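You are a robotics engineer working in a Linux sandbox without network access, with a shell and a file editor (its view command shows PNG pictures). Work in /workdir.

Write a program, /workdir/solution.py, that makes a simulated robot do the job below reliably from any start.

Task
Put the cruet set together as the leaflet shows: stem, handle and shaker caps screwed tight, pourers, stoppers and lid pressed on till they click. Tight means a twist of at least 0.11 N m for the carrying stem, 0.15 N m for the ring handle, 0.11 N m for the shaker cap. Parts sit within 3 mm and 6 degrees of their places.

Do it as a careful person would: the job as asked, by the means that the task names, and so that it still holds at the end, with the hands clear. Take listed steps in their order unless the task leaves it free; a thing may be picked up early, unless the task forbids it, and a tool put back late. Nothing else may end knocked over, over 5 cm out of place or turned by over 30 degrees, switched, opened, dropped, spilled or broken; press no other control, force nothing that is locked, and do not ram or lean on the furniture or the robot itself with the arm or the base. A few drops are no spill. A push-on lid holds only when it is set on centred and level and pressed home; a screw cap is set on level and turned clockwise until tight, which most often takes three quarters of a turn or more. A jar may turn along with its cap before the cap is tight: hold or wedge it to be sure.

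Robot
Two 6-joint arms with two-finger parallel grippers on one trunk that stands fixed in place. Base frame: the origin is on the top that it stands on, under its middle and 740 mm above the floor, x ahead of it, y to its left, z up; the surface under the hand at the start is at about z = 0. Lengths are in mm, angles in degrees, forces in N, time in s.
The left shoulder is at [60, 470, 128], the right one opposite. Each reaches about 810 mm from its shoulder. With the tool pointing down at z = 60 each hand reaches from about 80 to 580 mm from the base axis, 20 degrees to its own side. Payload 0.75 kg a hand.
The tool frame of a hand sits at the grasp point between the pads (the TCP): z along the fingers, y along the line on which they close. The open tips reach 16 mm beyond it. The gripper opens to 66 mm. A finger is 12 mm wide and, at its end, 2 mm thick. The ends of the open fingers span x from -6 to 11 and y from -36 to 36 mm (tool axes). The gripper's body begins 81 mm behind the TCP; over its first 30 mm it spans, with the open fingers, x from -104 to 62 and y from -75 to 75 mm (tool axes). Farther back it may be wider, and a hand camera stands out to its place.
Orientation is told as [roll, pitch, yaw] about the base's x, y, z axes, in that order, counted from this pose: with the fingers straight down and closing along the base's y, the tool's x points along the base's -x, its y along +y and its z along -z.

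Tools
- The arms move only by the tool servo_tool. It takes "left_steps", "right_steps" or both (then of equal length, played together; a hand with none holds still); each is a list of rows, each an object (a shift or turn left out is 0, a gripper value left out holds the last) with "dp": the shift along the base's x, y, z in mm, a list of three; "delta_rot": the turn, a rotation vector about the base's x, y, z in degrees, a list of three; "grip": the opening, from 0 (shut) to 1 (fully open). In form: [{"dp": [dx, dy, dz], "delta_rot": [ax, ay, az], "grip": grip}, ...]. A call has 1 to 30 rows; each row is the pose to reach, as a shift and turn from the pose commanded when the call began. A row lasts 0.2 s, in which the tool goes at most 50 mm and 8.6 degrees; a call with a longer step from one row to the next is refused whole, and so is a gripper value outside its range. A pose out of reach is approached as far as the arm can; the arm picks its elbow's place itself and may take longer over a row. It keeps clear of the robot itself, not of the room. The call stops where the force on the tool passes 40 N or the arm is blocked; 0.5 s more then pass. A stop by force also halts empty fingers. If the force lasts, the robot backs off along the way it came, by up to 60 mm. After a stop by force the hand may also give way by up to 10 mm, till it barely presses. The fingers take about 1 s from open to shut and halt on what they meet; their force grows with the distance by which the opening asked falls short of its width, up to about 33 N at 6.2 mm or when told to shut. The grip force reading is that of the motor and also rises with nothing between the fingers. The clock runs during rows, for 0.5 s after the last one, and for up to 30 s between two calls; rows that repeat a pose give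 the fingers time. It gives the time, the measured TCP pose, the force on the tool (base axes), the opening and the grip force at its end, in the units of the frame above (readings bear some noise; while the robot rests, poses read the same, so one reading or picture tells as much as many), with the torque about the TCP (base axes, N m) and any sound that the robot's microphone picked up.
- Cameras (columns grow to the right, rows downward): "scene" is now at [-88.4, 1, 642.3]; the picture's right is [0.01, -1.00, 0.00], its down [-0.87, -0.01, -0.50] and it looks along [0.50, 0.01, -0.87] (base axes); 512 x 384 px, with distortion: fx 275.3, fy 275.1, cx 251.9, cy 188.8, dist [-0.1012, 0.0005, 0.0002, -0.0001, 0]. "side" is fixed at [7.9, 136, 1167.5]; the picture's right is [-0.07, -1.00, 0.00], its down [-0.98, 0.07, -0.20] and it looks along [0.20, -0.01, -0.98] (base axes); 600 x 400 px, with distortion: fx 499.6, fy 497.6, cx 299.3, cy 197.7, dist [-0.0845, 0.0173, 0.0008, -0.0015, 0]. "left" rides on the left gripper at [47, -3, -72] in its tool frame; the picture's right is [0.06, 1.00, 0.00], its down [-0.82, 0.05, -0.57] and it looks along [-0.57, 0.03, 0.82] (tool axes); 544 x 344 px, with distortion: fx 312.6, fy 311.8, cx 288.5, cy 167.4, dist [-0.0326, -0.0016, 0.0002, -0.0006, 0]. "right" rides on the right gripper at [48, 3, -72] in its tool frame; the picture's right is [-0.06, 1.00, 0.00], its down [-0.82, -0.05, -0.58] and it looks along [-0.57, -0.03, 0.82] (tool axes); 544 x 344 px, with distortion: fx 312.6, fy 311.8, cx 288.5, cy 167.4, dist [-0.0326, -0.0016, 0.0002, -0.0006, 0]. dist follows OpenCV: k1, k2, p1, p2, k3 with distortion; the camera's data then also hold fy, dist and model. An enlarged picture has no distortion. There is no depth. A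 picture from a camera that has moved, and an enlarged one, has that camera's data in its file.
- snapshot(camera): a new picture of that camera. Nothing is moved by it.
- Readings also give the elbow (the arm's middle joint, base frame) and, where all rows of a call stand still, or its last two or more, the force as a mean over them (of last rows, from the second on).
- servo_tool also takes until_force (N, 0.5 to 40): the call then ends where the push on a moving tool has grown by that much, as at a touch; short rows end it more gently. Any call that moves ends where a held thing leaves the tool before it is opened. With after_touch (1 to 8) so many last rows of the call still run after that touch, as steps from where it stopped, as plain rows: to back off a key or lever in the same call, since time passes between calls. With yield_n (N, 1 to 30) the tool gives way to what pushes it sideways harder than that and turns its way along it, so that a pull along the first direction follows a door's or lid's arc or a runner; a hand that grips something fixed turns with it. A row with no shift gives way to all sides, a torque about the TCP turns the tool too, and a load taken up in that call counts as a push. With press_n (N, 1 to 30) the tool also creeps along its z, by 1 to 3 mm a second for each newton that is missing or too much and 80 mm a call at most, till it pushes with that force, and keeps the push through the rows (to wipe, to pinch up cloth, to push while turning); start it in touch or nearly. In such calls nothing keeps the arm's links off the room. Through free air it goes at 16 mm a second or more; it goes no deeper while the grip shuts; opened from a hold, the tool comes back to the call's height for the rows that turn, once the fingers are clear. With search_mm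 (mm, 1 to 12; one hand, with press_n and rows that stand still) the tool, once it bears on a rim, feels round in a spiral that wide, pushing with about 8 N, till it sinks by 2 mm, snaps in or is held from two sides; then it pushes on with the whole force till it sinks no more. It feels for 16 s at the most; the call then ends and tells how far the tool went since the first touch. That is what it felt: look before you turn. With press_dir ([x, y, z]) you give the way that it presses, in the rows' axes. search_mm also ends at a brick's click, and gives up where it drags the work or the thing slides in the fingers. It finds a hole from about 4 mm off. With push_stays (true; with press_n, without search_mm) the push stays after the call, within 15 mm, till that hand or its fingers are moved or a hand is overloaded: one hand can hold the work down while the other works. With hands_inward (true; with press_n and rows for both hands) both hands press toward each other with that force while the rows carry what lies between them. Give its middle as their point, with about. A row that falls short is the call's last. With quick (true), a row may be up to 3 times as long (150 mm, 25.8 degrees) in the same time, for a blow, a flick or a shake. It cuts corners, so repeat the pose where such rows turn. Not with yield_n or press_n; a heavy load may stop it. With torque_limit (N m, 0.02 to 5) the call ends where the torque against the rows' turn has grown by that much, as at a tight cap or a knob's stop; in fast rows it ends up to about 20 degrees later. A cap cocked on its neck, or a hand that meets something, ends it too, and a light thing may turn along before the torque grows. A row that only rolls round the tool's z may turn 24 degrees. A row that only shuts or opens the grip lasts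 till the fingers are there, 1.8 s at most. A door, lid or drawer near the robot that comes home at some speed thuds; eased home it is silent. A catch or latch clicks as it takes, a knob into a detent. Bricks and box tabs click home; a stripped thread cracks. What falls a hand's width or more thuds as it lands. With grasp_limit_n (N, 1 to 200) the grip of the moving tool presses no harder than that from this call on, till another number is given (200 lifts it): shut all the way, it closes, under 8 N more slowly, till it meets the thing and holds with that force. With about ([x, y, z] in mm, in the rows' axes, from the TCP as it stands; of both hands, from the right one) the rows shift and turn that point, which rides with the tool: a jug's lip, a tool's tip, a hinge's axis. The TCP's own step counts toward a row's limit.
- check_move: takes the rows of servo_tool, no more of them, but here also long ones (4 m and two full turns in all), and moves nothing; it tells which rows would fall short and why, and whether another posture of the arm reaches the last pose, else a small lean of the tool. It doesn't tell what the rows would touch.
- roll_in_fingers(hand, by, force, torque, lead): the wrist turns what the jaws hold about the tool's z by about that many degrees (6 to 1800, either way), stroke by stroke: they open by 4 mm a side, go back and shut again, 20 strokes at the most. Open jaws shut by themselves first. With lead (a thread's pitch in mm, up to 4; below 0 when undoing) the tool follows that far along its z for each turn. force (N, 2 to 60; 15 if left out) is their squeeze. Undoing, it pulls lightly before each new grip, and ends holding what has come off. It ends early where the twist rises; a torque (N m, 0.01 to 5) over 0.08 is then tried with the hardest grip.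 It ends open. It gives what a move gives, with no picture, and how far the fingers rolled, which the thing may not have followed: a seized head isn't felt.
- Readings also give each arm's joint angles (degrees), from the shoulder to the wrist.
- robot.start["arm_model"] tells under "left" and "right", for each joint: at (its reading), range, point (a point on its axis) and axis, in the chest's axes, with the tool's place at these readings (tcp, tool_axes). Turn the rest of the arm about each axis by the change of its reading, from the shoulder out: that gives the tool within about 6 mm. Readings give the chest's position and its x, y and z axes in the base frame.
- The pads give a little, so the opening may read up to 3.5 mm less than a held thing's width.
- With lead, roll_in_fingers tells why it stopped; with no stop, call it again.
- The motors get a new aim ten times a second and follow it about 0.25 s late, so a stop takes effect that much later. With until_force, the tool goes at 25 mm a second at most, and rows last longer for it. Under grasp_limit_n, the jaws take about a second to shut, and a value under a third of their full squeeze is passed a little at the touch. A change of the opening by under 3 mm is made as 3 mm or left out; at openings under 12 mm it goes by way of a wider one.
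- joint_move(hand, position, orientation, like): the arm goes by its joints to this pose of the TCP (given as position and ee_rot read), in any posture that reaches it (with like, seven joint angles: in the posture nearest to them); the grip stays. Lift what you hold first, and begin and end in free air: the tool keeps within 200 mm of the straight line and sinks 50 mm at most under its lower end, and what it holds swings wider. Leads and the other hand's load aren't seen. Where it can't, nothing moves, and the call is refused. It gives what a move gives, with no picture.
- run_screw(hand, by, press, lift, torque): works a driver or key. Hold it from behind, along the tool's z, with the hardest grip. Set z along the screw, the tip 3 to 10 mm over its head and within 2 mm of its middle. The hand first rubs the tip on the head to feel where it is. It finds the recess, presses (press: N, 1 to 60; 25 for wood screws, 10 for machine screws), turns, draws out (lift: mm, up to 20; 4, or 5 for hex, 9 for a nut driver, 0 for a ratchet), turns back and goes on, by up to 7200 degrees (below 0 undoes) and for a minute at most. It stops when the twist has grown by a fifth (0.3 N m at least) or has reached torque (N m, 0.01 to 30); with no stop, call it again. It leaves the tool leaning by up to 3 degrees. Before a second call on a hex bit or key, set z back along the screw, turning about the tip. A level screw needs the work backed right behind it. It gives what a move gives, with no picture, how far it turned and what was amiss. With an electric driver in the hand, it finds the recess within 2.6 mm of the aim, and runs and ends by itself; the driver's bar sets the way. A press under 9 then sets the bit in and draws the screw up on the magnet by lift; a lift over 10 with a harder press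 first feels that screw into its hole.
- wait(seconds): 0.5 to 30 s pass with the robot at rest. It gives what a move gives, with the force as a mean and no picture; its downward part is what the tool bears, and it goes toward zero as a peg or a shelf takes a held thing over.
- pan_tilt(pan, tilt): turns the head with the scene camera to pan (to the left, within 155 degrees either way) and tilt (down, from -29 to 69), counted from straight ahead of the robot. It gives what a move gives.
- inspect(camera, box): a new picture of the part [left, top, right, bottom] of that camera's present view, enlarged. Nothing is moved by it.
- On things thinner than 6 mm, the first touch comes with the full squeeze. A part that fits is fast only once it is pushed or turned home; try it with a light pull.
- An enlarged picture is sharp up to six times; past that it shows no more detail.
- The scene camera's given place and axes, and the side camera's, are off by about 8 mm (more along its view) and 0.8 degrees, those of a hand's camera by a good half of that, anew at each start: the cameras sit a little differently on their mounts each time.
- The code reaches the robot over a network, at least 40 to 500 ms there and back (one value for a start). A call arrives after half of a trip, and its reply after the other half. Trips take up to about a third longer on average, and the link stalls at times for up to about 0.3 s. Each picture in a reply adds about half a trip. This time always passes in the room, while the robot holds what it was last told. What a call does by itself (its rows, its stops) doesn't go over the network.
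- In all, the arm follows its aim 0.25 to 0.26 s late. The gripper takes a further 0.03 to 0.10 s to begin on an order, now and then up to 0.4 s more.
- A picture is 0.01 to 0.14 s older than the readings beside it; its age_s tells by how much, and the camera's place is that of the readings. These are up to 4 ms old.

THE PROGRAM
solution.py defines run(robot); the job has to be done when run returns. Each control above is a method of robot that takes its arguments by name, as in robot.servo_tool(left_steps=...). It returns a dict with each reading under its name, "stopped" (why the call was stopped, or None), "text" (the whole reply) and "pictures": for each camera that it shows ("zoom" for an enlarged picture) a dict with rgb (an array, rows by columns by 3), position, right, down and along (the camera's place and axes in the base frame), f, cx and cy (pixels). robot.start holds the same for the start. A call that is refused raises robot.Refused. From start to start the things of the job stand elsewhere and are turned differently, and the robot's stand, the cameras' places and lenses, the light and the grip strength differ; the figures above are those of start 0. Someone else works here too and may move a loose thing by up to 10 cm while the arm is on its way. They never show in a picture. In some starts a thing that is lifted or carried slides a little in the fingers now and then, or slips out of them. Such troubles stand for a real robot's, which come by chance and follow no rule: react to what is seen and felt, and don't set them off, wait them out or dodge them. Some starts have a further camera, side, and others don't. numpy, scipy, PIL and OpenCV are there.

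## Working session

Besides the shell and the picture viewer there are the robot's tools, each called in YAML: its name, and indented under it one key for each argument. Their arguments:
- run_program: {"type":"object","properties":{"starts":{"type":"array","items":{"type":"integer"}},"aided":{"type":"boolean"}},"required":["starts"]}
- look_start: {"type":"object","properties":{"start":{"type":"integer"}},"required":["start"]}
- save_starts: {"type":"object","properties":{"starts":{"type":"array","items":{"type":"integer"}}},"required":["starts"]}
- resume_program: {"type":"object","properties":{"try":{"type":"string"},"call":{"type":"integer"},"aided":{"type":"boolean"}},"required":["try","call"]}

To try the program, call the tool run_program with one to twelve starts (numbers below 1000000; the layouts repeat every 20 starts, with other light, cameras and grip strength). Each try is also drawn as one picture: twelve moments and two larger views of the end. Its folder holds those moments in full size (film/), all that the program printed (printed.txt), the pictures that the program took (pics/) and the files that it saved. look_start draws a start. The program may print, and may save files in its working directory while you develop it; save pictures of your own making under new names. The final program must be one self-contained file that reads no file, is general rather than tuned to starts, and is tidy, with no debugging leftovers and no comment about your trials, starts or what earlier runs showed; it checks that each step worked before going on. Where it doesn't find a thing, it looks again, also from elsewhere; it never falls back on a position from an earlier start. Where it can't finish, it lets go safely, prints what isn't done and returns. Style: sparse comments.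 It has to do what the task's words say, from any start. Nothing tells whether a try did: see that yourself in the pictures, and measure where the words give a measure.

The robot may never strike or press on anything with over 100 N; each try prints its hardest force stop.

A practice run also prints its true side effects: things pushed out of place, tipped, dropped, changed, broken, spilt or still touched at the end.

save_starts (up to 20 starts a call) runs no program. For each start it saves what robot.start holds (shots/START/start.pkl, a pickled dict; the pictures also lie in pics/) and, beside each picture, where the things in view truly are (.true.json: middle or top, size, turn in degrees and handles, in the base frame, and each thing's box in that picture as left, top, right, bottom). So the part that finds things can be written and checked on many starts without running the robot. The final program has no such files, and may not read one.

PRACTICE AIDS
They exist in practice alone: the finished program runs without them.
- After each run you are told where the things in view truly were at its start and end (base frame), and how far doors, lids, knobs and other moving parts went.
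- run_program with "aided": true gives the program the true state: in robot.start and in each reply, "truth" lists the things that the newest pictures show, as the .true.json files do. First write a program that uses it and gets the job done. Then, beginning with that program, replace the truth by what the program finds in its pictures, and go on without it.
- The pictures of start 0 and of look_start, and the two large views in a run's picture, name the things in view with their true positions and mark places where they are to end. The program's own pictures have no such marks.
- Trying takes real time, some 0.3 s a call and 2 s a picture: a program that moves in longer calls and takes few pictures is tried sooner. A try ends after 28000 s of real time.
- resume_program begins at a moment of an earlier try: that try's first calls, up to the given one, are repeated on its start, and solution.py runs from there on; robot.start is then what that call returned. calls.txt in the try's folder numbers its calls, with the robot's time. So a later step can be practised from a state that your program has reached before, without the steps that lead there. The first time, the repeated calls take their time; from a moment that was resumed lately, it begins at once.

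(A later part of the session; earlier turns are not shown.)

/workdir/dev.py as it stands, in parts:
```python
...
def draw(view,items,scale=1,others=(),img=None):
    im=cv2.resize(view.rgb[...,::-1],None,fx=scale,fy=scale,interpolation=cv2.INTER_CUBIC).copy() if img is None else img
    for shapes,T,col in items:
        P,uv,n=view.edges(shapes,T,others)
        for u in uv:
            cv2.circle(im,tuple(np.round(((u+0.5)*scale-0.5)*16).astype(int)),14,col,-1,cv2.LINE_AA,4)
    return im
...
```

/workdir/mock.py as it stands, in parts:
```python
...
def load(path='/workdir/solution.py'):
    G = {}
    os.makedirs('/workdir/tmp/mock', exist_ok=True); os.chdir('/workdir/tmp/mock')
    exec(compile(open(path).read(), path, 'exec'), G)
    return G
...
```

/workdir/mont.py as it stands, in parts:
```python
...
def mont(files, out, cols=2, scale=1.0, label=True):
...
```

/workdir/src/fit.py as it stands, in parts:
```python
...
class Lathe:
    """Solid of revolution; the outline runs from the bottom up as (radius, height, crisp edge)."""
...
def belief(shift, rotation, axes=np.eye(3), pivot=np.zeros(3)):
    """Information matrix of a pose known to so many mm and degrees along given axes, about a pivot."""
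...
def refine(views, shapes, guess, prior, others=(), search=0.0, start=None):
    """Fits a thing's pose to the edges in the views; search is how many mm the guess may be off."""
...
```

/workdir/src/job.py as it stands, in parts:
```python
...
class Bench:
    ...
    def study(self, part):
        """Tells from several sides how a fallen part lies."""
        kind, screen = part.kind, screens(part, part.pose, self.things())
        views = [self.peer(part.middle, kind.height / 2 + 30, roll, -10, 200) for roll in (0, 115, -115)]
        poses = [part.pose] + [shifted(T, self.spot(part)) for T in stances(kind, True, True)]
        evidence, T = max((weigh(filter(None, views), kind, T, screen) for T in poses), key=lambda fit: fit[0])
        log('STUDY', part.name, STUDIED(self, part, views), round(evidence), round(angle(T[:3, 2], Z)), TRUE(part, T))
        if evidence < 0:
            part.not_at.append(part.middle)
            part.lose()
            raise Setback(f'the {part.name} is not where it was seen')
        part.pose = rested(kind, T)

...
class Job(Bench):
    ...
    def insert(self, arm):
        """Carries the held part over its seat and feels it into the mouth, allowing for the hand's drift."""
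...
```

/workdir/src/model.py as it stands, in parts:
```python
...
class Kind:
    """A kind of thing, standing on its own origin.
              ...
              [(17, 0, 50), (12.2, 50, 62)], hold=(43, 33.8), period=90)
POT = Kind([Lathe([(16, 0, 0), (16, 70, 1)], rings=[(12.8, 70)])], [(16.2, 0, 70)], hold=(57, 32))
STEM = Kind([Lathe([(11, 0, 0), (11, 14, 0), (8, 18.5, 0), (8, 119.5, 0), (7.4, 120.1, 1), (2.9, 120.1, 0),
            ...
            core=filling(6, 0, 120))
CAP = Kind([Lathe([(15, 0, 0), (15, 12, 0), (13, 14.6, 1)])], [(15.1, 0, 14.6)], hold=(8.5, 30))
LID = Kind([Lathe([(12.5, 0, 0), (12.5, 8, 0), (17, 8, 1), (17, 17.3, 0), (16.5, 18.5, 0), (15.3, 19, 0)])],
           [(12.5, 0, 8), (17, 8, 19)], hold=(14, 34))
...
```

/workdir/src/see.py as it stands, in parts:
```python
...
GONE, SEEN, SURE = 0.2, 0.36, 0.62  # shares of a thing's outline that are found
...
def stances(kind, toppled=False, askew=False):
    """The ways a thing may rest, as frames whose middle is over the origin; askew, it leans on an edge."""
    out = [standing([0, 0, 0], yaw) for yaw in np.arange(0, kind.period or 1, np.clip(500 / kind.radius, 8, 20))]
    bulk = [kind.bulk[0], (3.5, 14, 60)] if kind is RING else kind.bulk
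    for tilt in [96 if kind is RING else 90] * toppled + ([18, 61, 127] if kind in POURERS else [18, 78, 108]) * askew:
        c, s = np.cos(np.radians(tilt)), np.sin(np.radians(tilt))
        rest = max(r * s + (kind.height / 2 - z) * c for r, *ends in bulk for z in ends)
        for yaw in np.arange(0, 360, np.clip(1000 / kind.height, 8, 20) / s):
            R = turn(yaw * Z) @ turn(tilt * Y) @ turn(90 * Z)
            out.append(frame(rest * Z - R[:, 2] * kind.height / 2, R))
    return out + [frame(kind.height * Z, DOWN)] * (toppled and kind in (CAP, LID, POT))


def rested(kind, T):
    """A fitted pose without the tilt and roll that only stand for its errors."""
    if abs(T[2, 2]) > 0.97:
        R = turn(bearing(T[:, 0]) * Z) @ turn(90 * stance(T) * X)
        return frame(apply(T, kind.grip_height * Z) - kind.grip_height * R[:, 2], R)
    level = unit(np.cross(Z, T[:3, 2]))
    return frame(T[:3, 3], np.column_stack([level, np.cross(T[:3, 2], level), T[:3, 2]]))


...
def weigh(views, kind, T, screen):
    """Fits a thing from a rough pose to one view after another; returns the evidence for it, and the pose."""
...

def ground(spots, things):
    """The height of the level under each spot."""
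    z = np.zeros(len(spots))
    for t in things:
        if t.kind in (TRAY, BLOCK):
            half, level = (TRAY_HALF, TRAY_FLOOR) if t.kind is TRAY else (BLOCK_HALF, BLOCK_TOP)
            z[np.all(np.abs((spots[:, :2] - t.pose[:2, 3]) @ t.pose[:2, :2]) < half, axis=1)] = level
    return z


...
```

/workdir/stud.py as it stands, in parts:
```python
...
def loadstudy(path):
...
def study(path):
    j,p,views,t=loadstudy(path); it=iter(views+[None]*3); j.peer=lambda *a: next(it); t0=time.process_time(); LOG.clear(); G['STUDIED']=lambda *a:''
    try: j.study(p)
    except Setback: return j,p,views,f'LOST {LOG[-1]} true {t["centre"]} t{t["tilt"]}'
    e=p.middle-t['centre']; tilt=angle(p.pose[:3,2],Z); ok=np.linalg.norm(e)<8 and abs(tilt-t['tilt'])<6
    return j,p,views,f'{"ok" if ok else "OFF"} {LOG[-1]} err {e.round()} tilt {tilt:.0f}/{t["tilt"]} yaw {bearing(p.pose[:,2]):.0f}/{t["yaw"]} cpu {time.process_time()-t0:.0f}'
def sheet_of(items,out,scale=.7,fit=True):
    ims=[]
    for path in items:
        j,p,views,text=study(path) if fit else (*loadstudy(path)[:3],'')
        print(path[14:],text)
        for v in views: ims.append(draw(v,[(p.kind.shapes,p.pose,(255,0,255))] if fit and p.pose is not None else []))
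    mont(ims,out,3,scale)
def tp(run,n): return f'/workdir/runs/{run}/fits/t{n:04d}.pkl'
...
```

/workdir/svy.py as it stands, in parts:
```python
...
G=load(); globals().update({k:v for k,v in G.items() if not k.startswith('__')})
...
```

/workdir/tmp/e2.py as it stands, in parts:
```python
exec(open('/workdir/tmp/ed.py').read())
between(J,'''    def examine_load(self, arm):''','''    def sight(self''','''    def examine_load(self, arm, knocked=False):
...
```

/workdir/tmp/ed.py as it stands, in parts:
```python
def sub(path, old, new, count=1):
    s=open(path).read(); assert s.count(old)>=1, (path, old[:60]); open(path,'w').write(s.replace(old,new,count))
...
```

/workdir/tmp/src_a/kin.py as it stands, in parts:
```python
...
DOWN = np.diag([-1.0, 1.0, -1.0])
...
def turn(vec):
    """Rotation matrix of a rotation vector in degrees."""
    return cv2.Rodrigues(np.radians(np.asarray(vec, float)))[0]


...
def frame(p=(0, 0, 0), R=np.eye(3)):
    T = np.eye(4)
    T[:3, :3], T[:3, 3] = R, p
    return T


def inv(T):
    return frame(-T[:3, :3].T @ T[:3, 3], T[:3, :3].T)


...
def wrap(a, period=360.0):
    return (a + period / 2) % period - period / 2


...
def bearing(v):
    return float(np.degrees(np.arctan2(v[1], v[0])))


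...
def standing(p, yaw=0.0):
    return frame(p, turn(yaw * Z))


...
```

```bash
cd /workdir; cat src/plan.py; cat exp/drop.py; cat svy.py | head -50
```

```text
# ---------------------------------------------------------------- planning

class Room:
    """What stands in the way, as upright prisms."""

    def __init__(self, prisms):
        self.prisms = np.array(prisms, float).reshape(-1, 7)

    def gaps(self, points):
        """How far each point is from the nearest prism, up to 30."""
        p = self.prisms
        if len(points):
            low, high = points.min(0), points.max(0)
            reach = np.hypot(p[:, 3], p[:, 4]) + p[:, 5] + 30
            aside = np.abs(p[:, :2] - np.clip(p[:, :2], low[:2], high[:2])).max(1)
            p = p[(p[:, 6] > low[2] - 30) & (aside < reach)]
        c, s = np.cos(np.radians(p[:, 2])), np.sin(np.radians(p[:, 2]))
        dx, dy = points[:, :1] - p[:, 0], points[:, 1:2] - p[:, 1]
        u, v = np.abs(dx * c + dy * s) - p[:, 3], np.abs(dy * c - dx * s) - p[:, 4]
        flat = np.sqrt(np.maximum(u, 0) ** 2 + np.maximum(v, 0) ** 2) + np.minimum(np.maximum(u, v), 0) - p[:, 5]
        up = points[:, 2:] - p[:, 6]
        apart = np.sqrt(np.maximum(flat, 0) ** 2 + np.maximum(up, 0) ** 2) + np.minimum(np.maximum(flat, up), 0)
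        return apart.min(1, initial=30.0)

    def clearance(self, points):
        return float(self.gaps(points).min())


def body_clearance(room, hand, T):
    """Clearance of the gripper's body, the wrist and the forearm."""
    elbow, wrist, _ = links(hand, ik(hand, T))
    forearm = wrist + np.outer(np.linspace(0, 0.7, 6), elbow - wrist)
    return min(room.clearance(apply(T, HOUSING)), room.clearance(padded(forearm - 25 * Z, 30)))


def route(room, arm, goal):
    """A free path of joint angles from where the arm stands to a tool frame; open vessels are kept upright."""
    hand, start, parts = arm.hand, arm.pose, arm.outer_points

    def clearance(T):
        return min(room.clearance(apply(T, parts)), body_clearance(room, hand, T))

    def tilt(T):
        return angle((T @ arm.in_hand)[:3, 2], Z) if arm.load and arm.load.kind in VESSELS else 0

    ends, most_tilt = [(T[:3, 3], clearance(T) - 2) for T in (start, goal)], max(45, tilt(start) + 5, tilt(goal) + 5)

    def free(a, b, margin):
        if min(outreach(q) for q in np.linspace(a, b, 7)[1:]) < min(90, outreach(first), outreach(last)) - 5:
            return False
        for T in between(hand, a, b, 15.0, 7.0)[::-1]:
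            need = min(margin, *(c + 0.2 * np.linalg.norm(T[:3, 3] - p) for p, c in ends))
            if tilt(T) > most_tilt or clearance(T) < need:
                return False
        return True

    first, last = ik(hand, start), ik(hand, goal)
    for top in (None, *(max(start[2, 3], goal[2, 3]) + rise for rise in (0, 35, 70, 110))):
        vias = [] if top is None else [shifted(T, (top - T[2, 3]) * Z) for T in (start, goal)]
        path = [first, *(np.clip(ik(hand, T), *JOINT_RANGE) for T in vias), last]
        if all(free(a, b, 22.0) for a, b in zip(path, path[1:])):
            return path
    path = explore(first, last, lambda a, b: free(a, b, 20.0)) or explore(first, last, lambda a, b: free(a, b, 12.0))
    if not path:
        raise Setback(f'the {hand} arm finds no free way')
    return path


def explore(first, last, free, tries=700):
    """Grows random trees of postures from both ends till they meet; returns the shortened path, if any."""
    chance, weight = np.random.default_rng(), np.array([3, 3, 2, 1, 1, 0.7])
    low = np.maximum(np.minimum(first, last) - [25, 40, 10, 35, 25, 35], JOINT_RANGE[0])
    high = np.minimum(np.maximum(first, last) + [25, 10, 50, 35, 25, 35], JOINT_RANGE[1])
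    trees = [[[first]], [[last]]]

    def grow(tree, q):
        branch = min(tree, key=lambda b: np.linalg.norm((b[-1] - q) * weight))
        for step in np.linspace(branch[-1], q, 2 + int(np.linalg.norm((branch[-1] - q) * weight) / 25))[1:]:
            if not free(branch[-1], step):
                return branch, False
            branch = branch + [step]
            tree.append(branch)
        return branch, True

    for k in range(tries):
        one, _ = grow(trees[k % 2], chance.uniform(low, high))
        other, met = grow(trees[1 - k % 2], one[-1])
        if met:
            rest, path = (other + one[::-1]) if k % 2 else (one + other[::-1]), [first]
            while len(rest) > 1:
                rest = rest[next((i for i in range(len(rest) - 1, 1, -1) if free(rest[0], rest[i])), 1):]
                path.append(rest[0])
            return path
    return None


PAD, NAIL = np.array([1.5, 0.0, TIP - 4]), np.array([3.5, 0.0, TIP])
PLAY = 4.5


def grasp(kind, spin, lean, roll=0):
    """The tool in a thing's own frame, with the pads at its grip."""
    R = turn(spin * Z) @ turn(lean * Y) @ turn(roll * Z) @ DOWN
    return frame(pinch(kind, R.T)[0] * Z - R @ PAD, R)


def grip_leans(kind, start, goal):
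    """The leans and rolls of the tool, each after its cost, in which a thing may go from one pose to another.

    A lean below zero brings the camera low, where it sees the seat badly.
    """
    best = {(0, 0): [(0, 0)], (1, 0): [(0, 68), (10, -58)], (1, 1): [(0, 90), (0, -90)], (2, 1): [(0, 135), (0, -135)]}
    out = [(cost + (more / (12 if -40 < lean + more < 0 else 15)) ** 2, lean + more, 0)
           for cost, lean in best.get((stance(start), stance(goal)), ()) for more in range(-35, 45, 5)]
    out = [option for option in out if fits_in_hand(kind, option[1])]
    return sorted(out + [(3, 90, 90), (3, -90, 90)] * (stance(start) == stance(goal) == 1 and kind.height < 45))


def grip_spins(kind, pose):
    """The ways round its own axis that a thing can be gripped, each with its cost.

    On a round thing that lies, the jaws may bank to keep clear of a neighbour.
    """
    if stance(pose) != 1:
        return [(spin, 0.0) for spin in range(0, 360, kind.period or 15)]
    level = bearing(pose[:3, :3].T @ np.cross(Z, pose[:3, 2]))
    return [(level + side + bank, (bank / 12) ** 2) for side in (-90, 90)
            for bank in ((0,) if kind.period else (0, -9, 9, -17, 17, -25, 25))]


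def seating(in_hand, goal, like, step=1):
    """The tool frame near the given one that brings a held thing to a goal, turned by a multiple of step."""
    spin = bearing((inv(goal) @ like @ in_hand)[:, 0])
    return goal @ standing([0, 0, 0], step * round(spin / step)) @ inv(in_hand)


def way_out(kind, pose, T):
    """The shift that takes open fingers clear of a thing: upward, or backward if the tool lies low."""
    way = unit(Z - T[:3, 1] * T[2, 1]) if T[2, 2] < -0.7 else -T[:3, 2]
    return way * (((apply(pose, kind.points) - apply(T, PAD)) @ way).max() + 20)


def awkwardness(room, hand, T, opening, *shifts):
    """The cost of working at a tool frame and of reaching it by the given shifts."""
    cost = 0.7 * strain(hand, T) + 0.5 * max(strain(hand, shifted(T, d)) for d in shifts)
    body = body_clearance(room, hand, T) if cost < 60 else 0
    if body < 5:
        return np.inf
    fingers = room.clearance(apply(T, finger_points(opening)))
    return cost + (max(0, 7 - fingers) / 2) ** 2 + 3 * max(0, 2 - fingers) ** 2 + (max(0, 22 - body) / 5) ** 2


def lookout(room, arm, target, roll, lean, distance):
    """A tool frame, near the one asked for, from which the hand's camera sees a target; else None."""
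    ahead, options = bearing(target - shoulder(arm.hand)), []
    for other, extra in itertools.product(range(-40, 50, 5), (0, 40, 80)):
        T = frame_of([0, 0, 0, ahead + roll, 0, other])
        T = shifted(T, target - apply(T, arm.mount[:3, 3] + (distance + extra) * unit([-0.36, 0, 0.93])))
        cost = strain(arm.hand, T) + ((other - lean) / 12) ** 2 + extra / 30
        if (cost < 40 and T[2, 3] > 130 and body_clearance(room, arm.hand, T) > 29
                and room.clearance(apply(T, finger_points(66)) - 25 * Z) > 29):
            options.append((cost, T))
    return cheapest(options)[1] if options else None


def doubt(view, thing, point, others):
    """By how many mm a fit to a view leaves the place of a point on a thing uncertain."""
    P, _, normal = view.edges(thing.kind.shapes, thing.pose, others)
    if len(P) < 20:
        return 9.0
    J = (pixel_rates(view, thing.pose @ frame(point), P - point) * normal[..., None]).sum(1)
    information = belief([6, 6, 2], [0.6, 0.6, 8]) + J.T @ J * min(0.2, 12 / len(P))
    return float(np.sqrt(np.trace(np.linalg.inv(information)[:2, :2])))


def vantage(room, arm, seat, hover, things):
    """The given tool frame, or one beside it or leaning otherwise, from which a seat is seen past the held part."""
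    base, options = seat.base, []
    others = screens(base, base.pose, [t for t in things if t is not arm.load])
    shifts = [0 * Z] + [turn(a * Z) @ [d, 0, 8] for d in (20, 40, 60) for a in range(0, 360, 45)]
    for lean, shift in itertools.product((0, 20, 40) if state_of(hover)[5] < -25 else (0,), shifts):
        way = [step_pose(hover, k / 3 * np.r_[shift, lean * hover[:3, 1]]) for k in (1, 2, 3)]
        gap = min(min(room.clearance(apply(T, arm.outer_points)), body_clearance(room, arm.hand, T)) for T in way)
        if gap > 10 or not options:
            T = way[-1] if options else hover
            view = arm.view_from(T, arm.robot.start['pictures'][arm.hand])
            error = doubt(view, base, seat.place[:3, 3], others + [(arm.load.kind.shapes, T @ arm.in_hand)])
            detour = (np.linalg.norm(shift) / 110) ** 2 + 0.3 * shift.any() + lean / 20
            options.append((error ** 2 + detour + strain(arm.hand, T) / 12, T))
    log('   vantage', pose_gap(cheapest(options)[1], hover), round(cheapest(options)[0], 1))
    return cheapest(options)[1]


def cheapest(options):
    return min(options, key=lambda option: option[0])


def fits_in_hand(kind, lean):
    """Whether a thing gripped at this lean stays clear of the gripper's body."""
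    points = apply(inv(grasp(kind, 0, lean)), kind.points)
    return not any(np.all((points > np.array(low) - 6) & (points < np.array(high) + 6), axis=1).any()
                   for low, high in HOUSINGS)

_start = int(os.getcwd().split('start')[-1])
_rng = np.random.default_rng(_start)
DROPS = {s[0] for s in STEPS} if 1000 <= _start < 2000 else set()
log('DROPS', DROPS)
_follow, _send = Arm.follow, Arm.send
def follow(self, postures):
    if self.load and self.load.name in DROPS:
        DROPS.discard(self.load.name)
        part, self.load = self.load, None
        path = [T for a, b in zip(postures, postures[1:]) for T in between(self.hand, a, b, 38.0, 7.5)]
        n = int(_rng.integers(4, 10))
        wide = min(1.0, (self.width + 14) / 66)
        self.send = lambda rows, **o: _send(self, rows[:-3] + [dict(r, grip=wide) for r in rows[-3:]], **o)
        try: self.play(path[:n])
        finally: del self.send
        part.pose = self.pose @ self.in_hand
        log('DROP', part.name, n, part.pose[:3, 3])
        part.lose()
        self.send([{'grip': 1.0}] * 8)
        self.play([shifted(self.pose, k * 20 * Z) for k in range(1, 6)])
        self.shut()
        raise Setback(f'the {part.name} has slipped out of the fingers')
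    _follow(self, postures)
Arm.follow = follow
if DROPS:
    def assemble(self):
        for part in list(self.parts.values()):
            if part.seat.base is self.block or part.seat.base.done:
                checkpoint(self, part.name.replace(' ', '_'))
                if not self.persist(self.mount, part):
                    log('FAILED', part.name)
                    self.persist(self.withdraw, False)
                    if part.pose is None: del self.parts[part.name]
    Job.assemble = assemble
"""offline test of the head survey: python3 svy.py [k n] ; prints only what is wrong"""
import sys, glob, pickle, time, os, re
sys.path.insert(0,'/workdir')
import cv2, numpy as np
cv2.setNumThreads(1)
from dev import load_src, draw, mont
LOG=[]
def load():
    G=load_src('kin','fit','model','arm','plan','see','job')
    G['log']=lambda *a: LOG.append(' '.join(map(str,a))); G['SHARES']=[]; G['TRUE']=lambda *a:''
    return G
G=load(); globals().update({k:v for k,v in G.items() if not k.startswith('__')})
ALIAS = {'stem': 'carrying stem', 'pot': 'toothpick pot', 'lid': 'toothpick lid', 'ring': 'ring handle', 'block': 'cruet block', 'salt cap': 'shaker cap', 'pepper cap': 'shaker cap'}
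def getview(path):
    D=pickle.load(open(path,'rb'))
    v=View(dict(rgb=cv2.imdecode(D['jpg'],1),f=D['f'],cx=D['centre'][0]+.5,cy=D['centre'][1]+.5),D['camera']); v.covered=cv2.imdecode(D['covered'],0)
    return v,D
def bench():
    class R:
        start=pickle.load(open('/workdir/shots/0/start.pkl','rb'))
    return Bench(R())
def trial(path):
    LOG.clear()
    v,D=getview(path); T=D['truth']; b=bench(); t0=time.process_time()
    b.survey(v)
    t=T['cruet block'][0]; after=refine([v],BLOCK.shapes,b.block.pose,belief(12,[1,1,8]))
    true=standing([*t['centre'][:2],0],t['yaw']); notes=[]
    if abs(wrap(bearing(true[:,0])-bearing(after.pose[:,0])))>5: notes.append('BLOCK YAW')
    v.camera=true@inv(after.pose)@v.camera; b.block.pose=true
    for x in (*b.trays,*b.parts.values()): x.pose=None
    LOG.clear(); b.survey(v)
    for n,p in b.parts.items():
        if p.pose is None: notes.append(f'{n} MISSING'); continue
        t=min(T[ALIAS.get(n,n)],key=lambda t:np.linalg.norm(p.middle-t['centre'])); e=p.middle-t['centre']
        if np.linalg.norm(e)>9 or (t['tilt']<20)!=(p.pose[2,2]>.9): notes.append(f'{n} off {e.round()} up={(p.pose[2,2]>.9)}/{t["tilt"]}')
    for names,d in ((('carrying stem','toothpick pot','salt shaker'),(0,0)),(('ring handle','toothpick lid','pepper shaker'),(0,0))):
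        c=np.array([T[n][0]['centre'][:2] for n in names]); mid=(c[0]+c[2])/2; yaw=T[names[2]][0]['yaw']+90
        ok=[t for t in b.trays if t.pose is not None and np.linalg.norm(t.pose[:2,3]-mid)<22 and abs(wrap(bearing(t.pose[:,0])-yaw,180))<4]
        if not ok: notes.append(f'tray {mid} wrong')
    notes+=[l.strip() for l in LOG if 'survey tray' in l and float(l.split()[-1])<0.8]
    return b,v,notes,time.process_time()-t0
PATHS=sorted(glob.glob('/workdir/runs/0[2-9][0-9]_start*/fits/s0011.pkl'))
if __name__=='__main__':
    k,n=(int(a) for a in sys.argv[1:3]) if len(sys.argv)>2 else (0,1)
    for path in PATHS[k::n]:
        try:
            b,v,notes,cpu=trial(path)
            low=[re.sub(r' \(array.*','',l.replace('   seek ','')) for l in LOG if 'seek' in l and float(re.search(r' (\d\.\d+)',l)[1])<0.55]
            print(path.split('/')[3],f'{cpu:.0f}s',notes,low,flush=True)
        except Setback as s: print(path,s)
```

```bash
cd /workdir; ls runs/031_start1000 | head -20; cat runs/031_start1000/printed.txt | sort | uniq -c | sort -rn | head -30; python3 - <<'E'
import pickle
D=pickle.load(open('/workdir/runs/031_start1000/fits/t1236.pkl','rb'))
print({k:[(t['centre'],t['tilt']) for t in v] for k,v in D['truth'].items()})
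E
```

```text
calls.txt
cp_lid.pkl
cp_oil_cruet.pkl
cp_oil_pourer.pkl
cp_oil_stopper.pkl
cp_pepper_cap.pkl
cp_pepper_shaker.pkl
cp_pot.pkl
cp_ring.pkl
cp_salt_cap.pkl
cp_salt_shaker.pkl
cp_stem.pkl
cp_vinegar_cruet.pkl
cp_vinegar_pourer.pkl
cp_vinegar_stopper.pkl
film
film.png
fits
lenses.pkl
pics
      8 Setback: the lid does not go into its place
      1 Setback: the vinegar stopper has slipped out of the fingers
      1 Setback: the vinegar pourer has slipped out of the fingers
      1 Setback: the vinegar cruet has slipped out of the fingers
      1 Setback: the stem has slipped out of the fingers
      1 Setback: the salt shaker has slipped out of the fingers
      1 Setback: the salt cap has slipped out of the fingers
      1 Setback: the ring has slipped out of the fingers
      1 Setback: the pot has slipped out of the fingers
      1 Setback: the pepper shaker has slipped out of the fingers
      1 Setback: the pepper cap has slipped out of the fingers
      1 Setback: the oil stopper has slipped out of the fingers
      1 Setback: the oil pourer has slipped out of the fingers
      1 Setback: the oil cruet has slipped out of the fingers
      1 Setback: the lid has slipped out of the fingers
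      1 Not done: lid
{'cruet block': [([258.0, -60.0, 23.0], 0)], 'oil cruet': [([193.0, -30.0, 66.0], 0)], 'vinegar cruet': [([318.0, -19.0, 59.0], 0)], 'salt shaker': [([195.0, -99.0, 44.0], 0)], 'pepper shaker': [([327.0, -88.0, 44.0], 0)], 'toothpick pot': [([166.0, 151.0, 25.0], 82)], 'carrying stem': [([256.0, -25.0, 100.0], 0)], 'ring handle': [([377.0, -229.0, 34.0], 0)], 'oil pourer': [([193.0, -30.0, 125.0], 0)], 'oil stopper': [([193.0, -30.0, 140.0], 0)], 'vinegar pourer': [([318.0, -19.0, 112.0], 0)], 'vinegar stopper': [([318.0, -19.0, 127.0], 0)], 'shaker cap': [([195.0, -99.0, 72.0], 0), ([327.0, -88.0, 72.0], 0)], 'toothpick lid': [([203.0, -247.0, 14.0], 0)], 'parts tray': [([278.0, 185.0, 9.0], 0)], 'leaflet': [([575.0, 264.0, 133.0], 0)]}
```

```bash
cd /workdir; python3 - <<'E'
import sys; sys.path.insert(0,'/workdir')
from stud import *
sheet_of([tp('031_start1000',1236),tp('031_start1003',1368),tp('031_start1009',1928),tp('031_start1016',1209)],'/workdir/tmp/a.png',0.7,False)
E
```

```text
031_start1000/fits/t1236.pkl 
031_start1003/fits/t1368.pkl 
031_start1009/fits/t1928.pkl 
031_start1016/fits/t1209.pkl 
```

View /workdir/tmp/a.png

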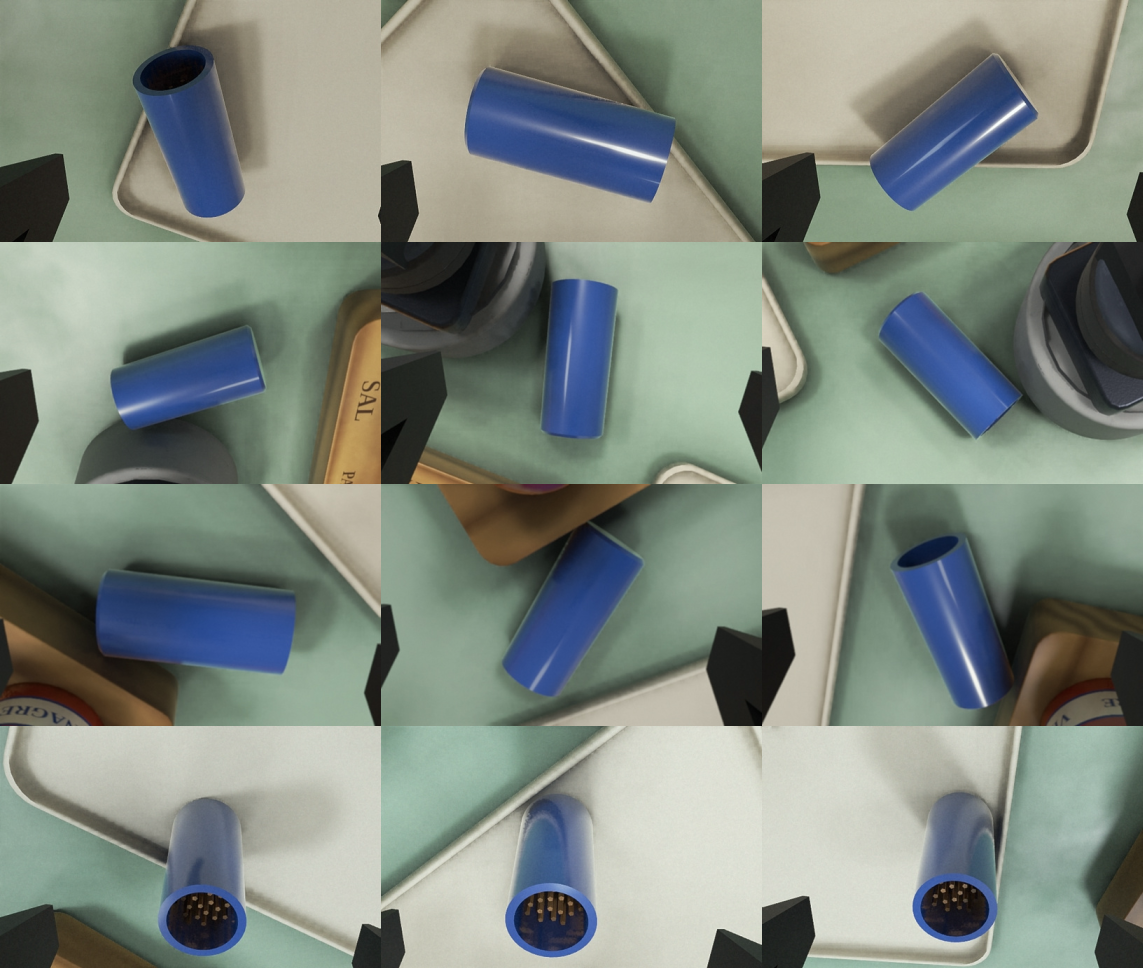

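```bash
cd /workdir; cat tmp/f.sh; . tmp/f.sh; f 031_start1000 pot 'CHECKPOINT lid' 170 | grep -v 'seek\|survey\|^ *fit' | head -50; echo; f 031_start1003 pot 'CHECKPOINT lid' 170 | grep -v 'seek\|survey\|^ *fit' | head -40
```

```text
f () 
{ 
    awk "/CHECKPOINT $2 /,/$3/" runs/$1/trace.txt | grep -v "^#\|settle\|TEXT stops\|survey\|above\|vantage" | awk '/^   fit/{k=$3 $5; if(k==pk){hold=hold" | "$7" "$11$12$13$14$15$16$17; next} else {if(hold)print hold; hold=$0; pk=k; next}} {if(hold)print hold; hold=""; pk=""; print}' | cut -c1-${4:-215}
}
CHECKPOINT pot call 1195 t 2365.9
SURVEY call 1202 t 2372.3 cpu 2.5 unknown [] off [('pot', '<pot 191,126 z4-74 y-92 t0 err [ 5.3 -0.1 -0. ]>')]
CHOOSE pot right 2.8 2.8 20 [ 192.2  122.1   72.1 -136.4    0.    20. ]  False
   found [ 0.1 -0.2  0.8  0.   0.  -0. ] <pot 191,126 z4-74 y-92 t0 err [ 5.4 -0.3  0.8]>
DROP pot 5 [208.8  76.4 108.2]
SETBACK the pot has slipped out of the fingers
SURVEY call 1228 t 2421.2 cpu 4.0 unknown [] off []
STUDY pot call 1236 views [1, 1, 1] 269 100 <pot 166,151 z-3-52 y-137 t82 err [ 1.3 -3.2 -1.9]>
CHOOSE pot right 10.0 10.0 63 [183.3 124.9  30.  124.8   0.  -37.1]  False
   found [3.3 5.  0.6 0.5 0.4 0.1] <pot 166,151 z-3-52 y-137 t82 err [ 4.6  1.9 -1.6]>
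   aim [0. 0. 0.] [0. 0. 0.] [263.8 -94.   13.6]
   peck -5.0 [ 0.7  1.2 21. ] mouth 22.0
   aim [-0.6 -0.8  0. ] [0.3 0.6 0. ] [263.8 -94.   13.6]
   peck -5.0 [ 0.3  1.2 21.1] mouth 22.0
   aim [ 0.2 -1.5  0. ] [0.3 0.8 0. ] [263.8 -94.   13.6]
   peck -5.0 [ 2.6  1.7 21.2] mouth 22.0
   aim [-0.9 -2.   0. ] [0.9 1.  0. ] [263.5 -94.2  13.8]
   peck -24.0 [ 0.7  0.4 -0.7] mouth 22.0
   seated pot pecks 4 [-0.9 -2. ] [-0.3 -1.4 -1.2] [-0. -0.  1.]
   placed pot 0.58 [-0.2 -0.4 -0.7] <pot 261,-94 z13-83 y-35 t180 err [ 2.  -0.7  0.1]> <block 258,-60 z0-46 y5 t0 err [ 3.4 -1.2  0. ]>
CHECKPOINT lid call 1290 t 2558.9

CHECKPOINT pot call 1330 t 2286.0
SURVEY call 1337 t 2292.6 cpu 2.6 unknown [] off [('block', '<block 169,15 z0-46 y-89 t0 err [5.8 0.4 0. ]>'), ('stem', '<stem 205,16 z35-165 y-158 t0 err [ 5.8 -0.4  0. 
CHOOSE pot left 1.8 1.8 5 [104.8 189.4  73.3  -0.6   0.    5. ]  False
   found [-2.4 -0.3  0.6  0.   0.   0. ] <pot 95,188 z4-74 y-89 t0 err [4.9 1.1 0.6]>
DROP pot 8 [ 84.4  71.  113.1]
SETBACK the pot has slipped out of the fingers
SURVEY call 1360 t 2328.8 cpu 3.6 unknown [] off [('block', '<block 169,15 z0-46 y-89 t0 err [5.7 0.4 0. ]>'), ('stem', '<stem 205,16 z35-165 y-158 t0 err [ 5.7 -0.4  0. 
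STUDY pot call 1368 views [1, 1, 1] 206 92 <pot 22,82 z-5-37 y-73 t90 err [ 5.3 -1.7 -0.6]>
CHOOSE pot left 18.7 157.2 90 [50.1 87.7 27.  17.8  0.   2.1]  (array([174.6, 174.8,  20.2]), array([-1. ,  0.1,  0. ]))
   found [-1.4  1.6  0.6 -0.   0.1  0.2] <pot 22,82 z-5-37 y-73 t90 err [ 3.9  0.  -0. ]>
CHOOSE pot left 8.4 8.4 43 [110.3 184.5  29.8  -8.6   0.  -47. ]  False
   found [ 0.5 -1.8  0.3  0.   0.2  0.4] <pot 135,178 z-1-42 y81 t90 err [ 5.5 -0.1  0.6]>
   aim [0. 0. 0.] [0. 0. 0.] [140.8  14.1  13.3]
   peck -5.0 [-0.2 -0.9 21.3] mouth 22.0
   aim [0.4 0.8 0. ] [-0.1 -0.3  0. ] [140.8  14.1  13.3]
   peck -24.0 [-0.2 -0.4 -0.8] mouth 22.0
   seated pot pecks 2 [0.4 0.8] [ 0.4  0.3 -0.8] [-0.  0.  1.]
   placed pot 0.66 [-0.3 -0.4 -0.9] <pot 136,14 z13-83 y-82 t180 err [ 4.5 -0.3 -0.5]> <block 169,15 z0-46 y-89 t0 err [ 4.8 -0.6  0. ]>
CHECKPOINT lid call 1421 t 2456.6
```

```bash
cd /workdir; cat src/kin.py | sed -n 1,155p
```

```text
"""Puts the cruet set together with two arms, a head camera and the two hand cameras.

Lengths are in mm and angles in degrees. Poses are 4 x 4 frames in the base frame.
"""
import contextlib
import itertools

import cv2
import numpy as np
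from scipy import optimize
from scipy.spatial.transform import Rotation

# ---------------------------------------------------------------- frames and kinematics

X, Y, Z = np.eye(3)
DOWN = np.diag([-1.0, 1.0, -1.0])
SIDE = {'left': 1.0, 'right': -1.0}
UPPER, FORE, WRIST, ELBOW_SET = 305.94, 300.0, 199.7, 11.31
JOINT_RANGE = np.array([[-166, -95, 28.5, -166, 18, -166], [166, 66, 160, 166, 119, 166]])


def unit(v):
    return np.asarray(v, float) / max(np.linalg.norm(v), 1e-9)


def turn(vec):
    """Rotation matrix of a rotation vector in degrees."""
    return cv2.Rodrigues(np.radians(np.asarray(vec, float)))[0]


def turn_of(R):
    return Rotation.from_matrix(R[:3, :3]).as_rotvec(degrees=True)


def frame(p=(0, 0, 0), R=np.eye(3)):
    T = np.eye(4)
    T[:3, :3], T[:3, 3] = R, p
    return T


def inv(T):
    return frame(-T[:3, :3].T @ T[:3, 3], T[:3, :3].T)


def apply(T, pts):
    return np.asarray(pts, float) @ T[:3, :3].T + T[:3, 3]


def wrap(a, period=360.0):
    return (a + period / 2) % period - period / 2


def angle(a, b):
    return float(np.degrees(np.arctan2(np.linalg.norm(np.cross(a, b)), np.dot(a, b))))


def bearing(v):
    return float(np.degrees(np.arctan2(v[1], v[0])))


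def shifted(T, d):
    return frame(T[:3, 3] + d, T[:3, :3])


def spun(T, degrees, centre):
    """The frame turned about the vertical through a point."""
    R = turn(degrees * Z)
    return frame(centre + R @ (T[:3, 3] - centre), R @ T[:3, :3])


def standing(p, yaw=0.0):
    return frame(p, turn(yaw * Z))


def stance(T):
    """0 for a frame that stands upright, 1 for one on its side, 2 for one upside down."""
    return round(angle(T[:3, 2], Z) / 90)


def step_pose(T, x):
    return frame(T[:3, 3] + x[:3], turn(x[3:]) @ T[:3, :3])


def pose_gap(T, U):
    return np.r_[T[:3, 3] - U[:3, 3], turn_of(T[:3, :3] @ U[:3, :3].T)]


def state_of(T):
    """A tool frame as position, yaw, bank of the closing axis and lean about that axis."""
    return np.r_[T[:3, 3], Rotation.from_matrix(T[:3, :3] @ DOWN).as_euler('ZXY', degrees=True)]


def frame_of(state):
    return frame(state[:3], turn(state[3] * Z) @ turn(state[4] * X) @ turn(state[5] * Y) @ DOWN)


def shoulder(hand):
    return np.array([60.0, 470.0 * SIDE[hand], 128.0])


def links(hand, q):
    """Elbow, wrist and tool frame for the six joint angles."""
    s = SIDE[hand]
    R = turn(-s * q[0] * Z)
    elbow = shoulder(hand) + R @ turn((q[1] + ELBOW_SET) * Y) @ (UPPER * Z)
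    R = R @ turn((q[1] + q[2] - 90) * Y)
    wrist = elbow + FORE * R[:, 0]
    R = R @ turn(-s * q[3] * X) @ turn(q[4] * Y) @ turn(-s * q[5] * X)
    return elbow, wrist, frame(wrist + WRIST * R[:, 0], np.column_stack([-R[:, 2], R[:, 1], R[:, 0]]))


def fk(hand, q):
    return links(hand, q)[2]


def outreach(q):
    """How far the wrist is ahead of the shoulder's upright axis, near which the arm cannot be steered."""
    return UPPER * np.sin(np.radians(q[1] + ELBOW_SET)) + FORE * np.sin(np.radians(q[1] + q[2]))


def span(hand, T):
    """From the shoulder to the wrist."""
    return T[:3, 3] - WRIST * T[:3, 2] - shoulder(hand)


def ik(hand, T):
    """Joint angles for a tool frame, with the elbow up and the wrist bent forward."""
    s, w = SIDE[hand], span(hand, T)
    r, d = np.hypot(w[0], w[1]), min(max(np.linalg.norm(w), 20), UPPER + FORE - 0.01)
    q0 = -s * bearing(w)
    lean = np.degrees(np.arctan2(r, w[2]) - np.arccos((UPPER ** 2 + d * d - FORE ** 2) / (2 * UPPER * d)))
    bend = 180 - np.degrees(np.arccos((UPPER ** 2 + FORE ** 2 - d * d) / (2 * UPPER * FORE)))
    M = (turn(-s * q0 * Z) @ turn((lean + bend - 90) * Y)).T @ np.column_stack([T[:3, 2], T[:3, 1], -T[:3, 0]])
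    q3, q5 = -s * bearing([-M[2, 0], M[1, 0]]), -s * bearing([M[0, 2], M[0, 1]])
    q4 = bearing([M[0, 0], np.hypot(M[1, 0], M[2, 0])])
    return np.array([q0, lean - ELBOW_SET, bend + ELBOW_SET, q3, q4, q5])


def strain(hand, T):
    """How awkward a tool frame is for the arm; infinite where it is out of reach."""
    q, d = ik(hand, T), np.linalg.norm(span(hand, T))
    spare = np.minimum(q - JOINT_RANGE[0], JOINT_RANGE[1] - q).min()
    over = np.array([(d - 550) / 30, (40 - q[4]) / 15, (q[4] - 105) / 12, (abs(q[3]) - 90) / 50,
                     (abs(q[5]) - 110) / 50, (q[2] - 140) / 15, (4.5 - spare) / 1.5, (130 - outreach(q)) / 20])
    return float(np.sum(np.maximum(over, 0) ** 2)) if spare >= 0 else np.inf


def read_pose(reply, hand):
    R = Rotation.from_euler('xyz', reply[hand + '_ee_rot'], degrees=True).as_matrix()
    return frame(reply[hand + '_position'], R @ DOWN)


def camera_frame(picture):
    u, _, vt = np.linalg.svd(np.column_stack([picture['right'], picture['down'], picture['along']]))
    return frame(picture['position'], u @ vt)
```

```bash
cd /workdir; python3 - <<'E'
import sys; sys.path.insert(0,'/workdir')
from stud import *
sheet_of([tp('031_start1009',n) for n in (1088,1714,1993,2175,916)],'/workdir/tmp/a.png',0.65,False)
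E
```

```text
031_start1009/fits/t1088.pkl 
031_start1009/fits/t1714.pkl 
031_start1009/fits/t1993.pkl 
031_start1009/fits/t2175.pkl 
031_start1009/fits/t0916.pkl 
```

View /workdir/tmp/a.png

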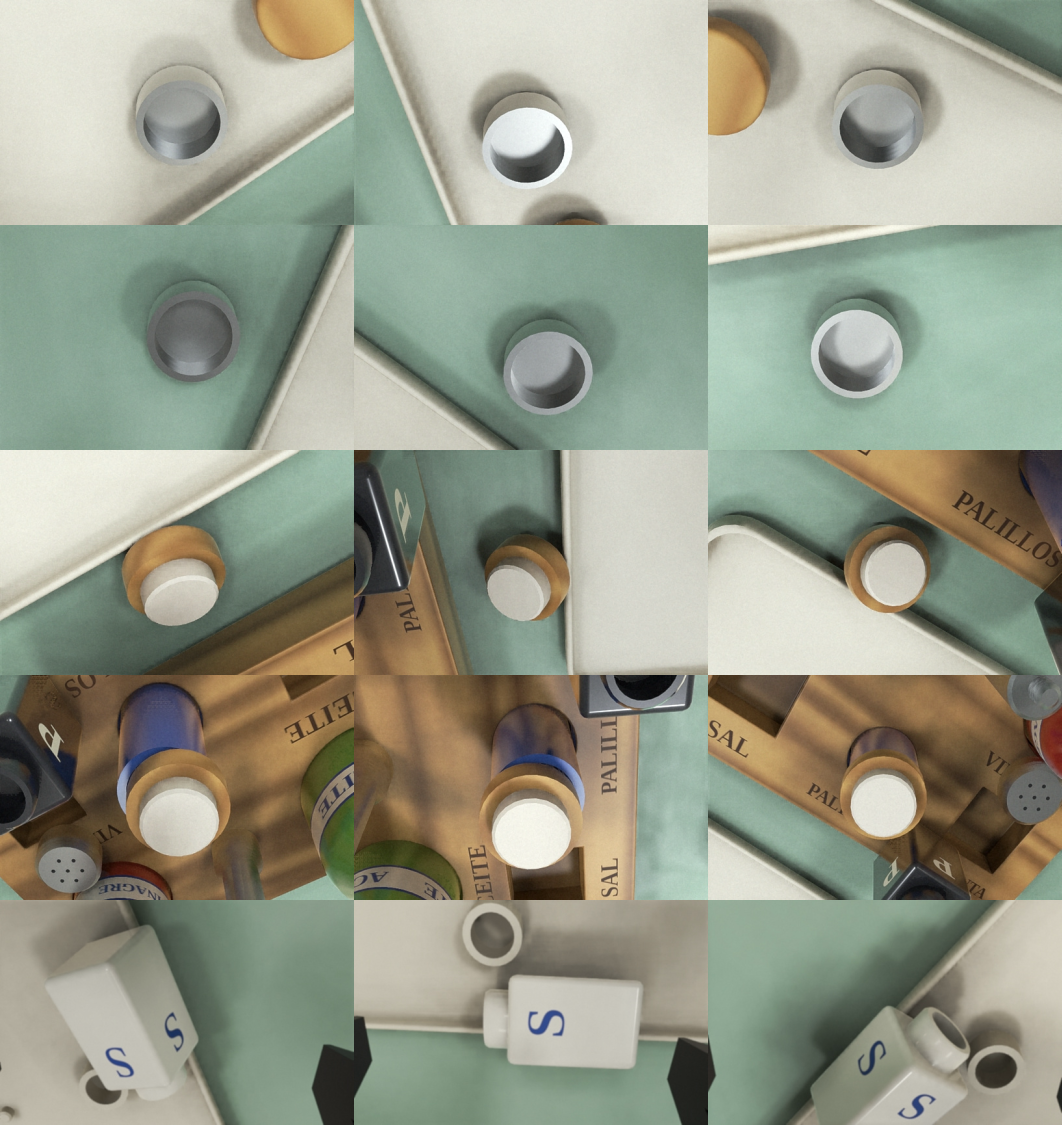

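```bash
cd /workdir; cp -r src tmp/src_b; python3 - <<'E'
exec(open('/workdir/tmp/ed.py').read())
sub(M,"POT = Kind([Lathe([(16, 0, 0), (16, 70, 1)]","POT = Kind([Lathe([(16, 0, 1), (16, 70, 1)]")
sub(M,"CAP = Kind([Lathe([(15, 0, 0), (15, 12, 0), (13, 14.6, 1)])]","CAP = Kind([Lathe([(15, 0, 1), (15, 12, 0), (13, 14.6, 1)], rings=[(12.4, 0)])]")
sub(M,"[(12.5, 0, 0), (12.5, 8, 0), (17, 8, 1)","[(12.5, 0, 0), (12.5, 8, 1), (17, 8, 1)")
sub(S,"""    return out + [frame(kind.height * Z, DOWN)] * (toppled and kind in (CAP, LID, POT))
""","""    return out + [flipped(kind, out[0])] * (toppled and kind in (CAP, LID, POT))


def flipped(kind, T):
    return T @ frame(kind.height * Z, DOWN)
""")
sub(S,"""    return frame(T[:3, 3], np.column_stack([level, np.cross(T[:3, 2], level), T[:3, 2]]))
""","""    flat = frame(T[:3, 3], np.column_stack([level, np.cross(T[:3, 2], level), T[:3, 2]]))
    roll = wrap(bearing((inv(flat) @ T)[:, 0]), kind.period or 1)
    return flat @ standing([0, 0, 0], roll * (abs(roll) > 8))
""")
sub(S,"""def ground(spots""","""def scrutinise(views, kind, poses, screen):
    \"\"\"The best evidence and pose that come of rough poses, the better of which are varied at random.\"\"\"
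    chance, middle = np.random.default_rng(0), frame(kind.height / 2 * Z)
    fits = [weigh(views, kind, T, screen) for T in poses]
    for keep, tries in ((8, 12), (3, 20), (1, 20)):
        fits = sorted(fits, key=lambda fit: -fit[0])[:keep]
        for i, k in itertools.product(range(len(fits)), range(tries)):
            change = frame(chance.normal(0, [3, 3, 7]), turn(chance.normal(0, [10, 10, 20])))
            T = fits[i][1] @ middle @ (change if k else np.eye(4)) @ inv(middle)
            fits[i] = max(fits[i], weigh(views, kind, T if k % 4 else flipped(kind, T), screen), key=lambda fit: fit[0])
    return fits[0]


def ground(spots""")
sub(J,"""        evidence, T = max((weigh(filter(None, views), kind, T, screen) for T in poses), key=lambda fit: fit[0])
""","""        evidence, T = scrutinise([view for view in views if view], kind, poses, screen)
""")
E
python3 build.py src/devhook.py >/dev/null; F='1009.*(stem|shaker|cap|lid)|stem|pot|ring|1016.*oil pourer'; (timeout 575 python3 stud.py 0 2 "$F" > tmp/s0.txt 2>&1 &); timeout 575 python3 stud.py 1 2 "$F" > tmp/s1.txt 2>&1; sleep 3; sort tmp/s0.txt tmp/s1.txt | cut -c1-150
```

```text
031 1000 0087 ok STUDY stem  241 1  err [ 2. -3.  0.] tilt 0/0 yaw 0/-85.0 cpu 45
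031 1000 1236 OFF STUDY pot  298 100  err [ 1. -3. -2.] tilt 100/82 yaw -55/-137.0 cpu 39
031 1000 3003 ok STUDY ring  230 82  err [-0. -6.  0.] tilt 82/82 yaw 26/-64.0 cpu 38
031 1003 0086 ok STUDY stem  211 99  err [ 5.  1. -1.] tilt 99/100 yaw -81/12.0 cpu 45
031 1003 0184 ok STUDY stem  248 101  err [ 6.  1. -1.] tilt 101/101 yaw -81/12.0 cpu 41
031 1003 1368 ok STUDY pot  214 91  err [ 5. -2.  1.] tilt 91/90 yaw 18/-73.0 cpu 35
031 1003 3090 ok STUDY ring  241 108  err [ 3. -3. -2.] tilt 108/108 yaw 43/-52.0 cpu 38
031 1003 3118 ok STUDY ring  164 106  err [ 4.  6. -2.] tilt 106/109 yaw -49/-60.0 cpu 35
031 1003 3143 ok STUDY ring  247 110  err [ 3. -3. -2.] tilt 110/109 yaw 34/-60.0 cpu 40
031 1009 0087 ok STUDY stem  164 67  err [6. 3. 2.] tilt 67/67 yaw -94/-158.0 cpu 43
031 1009 0103 ok STUDY stem  189 67  err [6. 3. 2.] tilt 67/67 yaw -94/-158.0 cpu 41
031 1009 0119 ok STUDY stem  147 67  err [6. 3. 2.] tilt 67/67 yaw -94/-158.0 cpu 41
031 1009 0135 ok STUDY stem  186 67  err [6. 3. 2.] tilt 67/67 yaw -94/-158.0 cpu 40
031 1009 0164 ok STUDY stem  154 66  err [6. 3. 2.] tilt 66/66 yaw -94/-137.0 cpu 44
031 1009 0180 ok STUDY stem  185 66  err [6. 3. 1.] tilt 66/66 yaw -94/-137.0 cpu 46
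031 1009 0196 ok STUDY stem  175 66  err [6. 3. 1.] tilt 66/66 yaw -94/-137.0 cpu 37
031 1009 0877 ok STUDY salt shaker  165 89  err [2. 1. 1.] tilt 89/90 yaw -4/-94.0 cpu 46
031 1009 0891 ok STUDY salt shaker  185 89  err [1. 1. 1.] tilt 89/90 yaw -4/-94.0 cpu 42
031 1009 0916 ok STUDY salt shaker  185 89  err [ 1.  1. -0.] tilt 89/90 yaw -3/-94.0 cpu 43
031 1009 0930 ok STUDY salt shaker  227 89  err [ 1.  0. -0.] tilt 89/90 yaw -3/-94.0 cpu 42
031 1009 0944 LOST STUDY salt shaker  -3 91  true [255.0, 343.0, 27.0] t90
031 1009 0960 ok STUDY salt shaker  203 89  err [ 1. -0. -0.] tilt 89/90 yaw -3/-94.0 cpu 40
031 1009 0974 LOST STUDY salt shaker  -14 90  true [255.0, 343.0, 27.0] t90
031 1009 1012 ok STUDY pepper shaker  319 68  err [ 4. -0. -0.] tilt 68/71 yaw -88/-176.0 cpu 42
031 1009 1088 ok STUDY pepper cap  263 180  err [5. 1. 1.] tilt 180/180 yaw 117/88.0 cpu 40
031 1009 1513 ok STUDY pepper cap  262 180  err [4. 1. 1.] tilt 180/180 yaw 86/-80.0 cpu 38
031 1009 1714 OFF STUDY pepper cap  283 180  err [-4. 11. -6.] tilt 180/142 yaw 105/-155.0 cpu 39
```

```bash
cd /workdir; python3 - <<'E'
import sys; sys.path.insert(0,'/workdir')
from stud import *
ims=[]
j,p,views,t=loadstudy(tp('031_start1000',1236))
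G['scrutinise']=lambda views,kind,poses,screen: max((weigh(views,kind,T,screen) for T in poses),key=lambda f:f[0])
j,p,views,text=study(tp('031_start1000',1236)); print(text)
for T in (p.pose,flipped(POT,p.pose)):
    prior=belief([8, 8, 5], [7, 7, 12], pivot=T[:3, 2] * 35)
    for v in views:
        f=refine([v],POT.shapes,T,prior,(),5); print(round(f.share,2),f.count,round(f.count*(f.share-SEEN)))
        if v is views[0]: 
            im=draw(v,[(POT.shapes,f.pose,(255,0,255))]); ims.append(im)
ims.append(draw(views[0],[]))
for n in (944,974):
    j,p,views,t=loadstudy(tp('031_start1009',n)); print(p.middle,t['centre'])
    for v in views: ims.append(draw(v,[(p.kind.shapes,p.pose,(255,0,255))]))
mont(ims,'/workdir/tmp/a.png',3,0.8)
E
```

```text
ok STUDY pot  281 80  err [ 1. -3. -2.] tilt 80/82 yaw 125/-137.0 cpu 11
0.82 209 97
0.82 192 88
0.88 190 98
0.81 214 96
0.85 180 88
0.9 215 115
[177.21 330.24  21.97] [255.0, 343.0, 27.0]
[185.7  317.73  23.04] [255.0, 343.0, 27.0]
```

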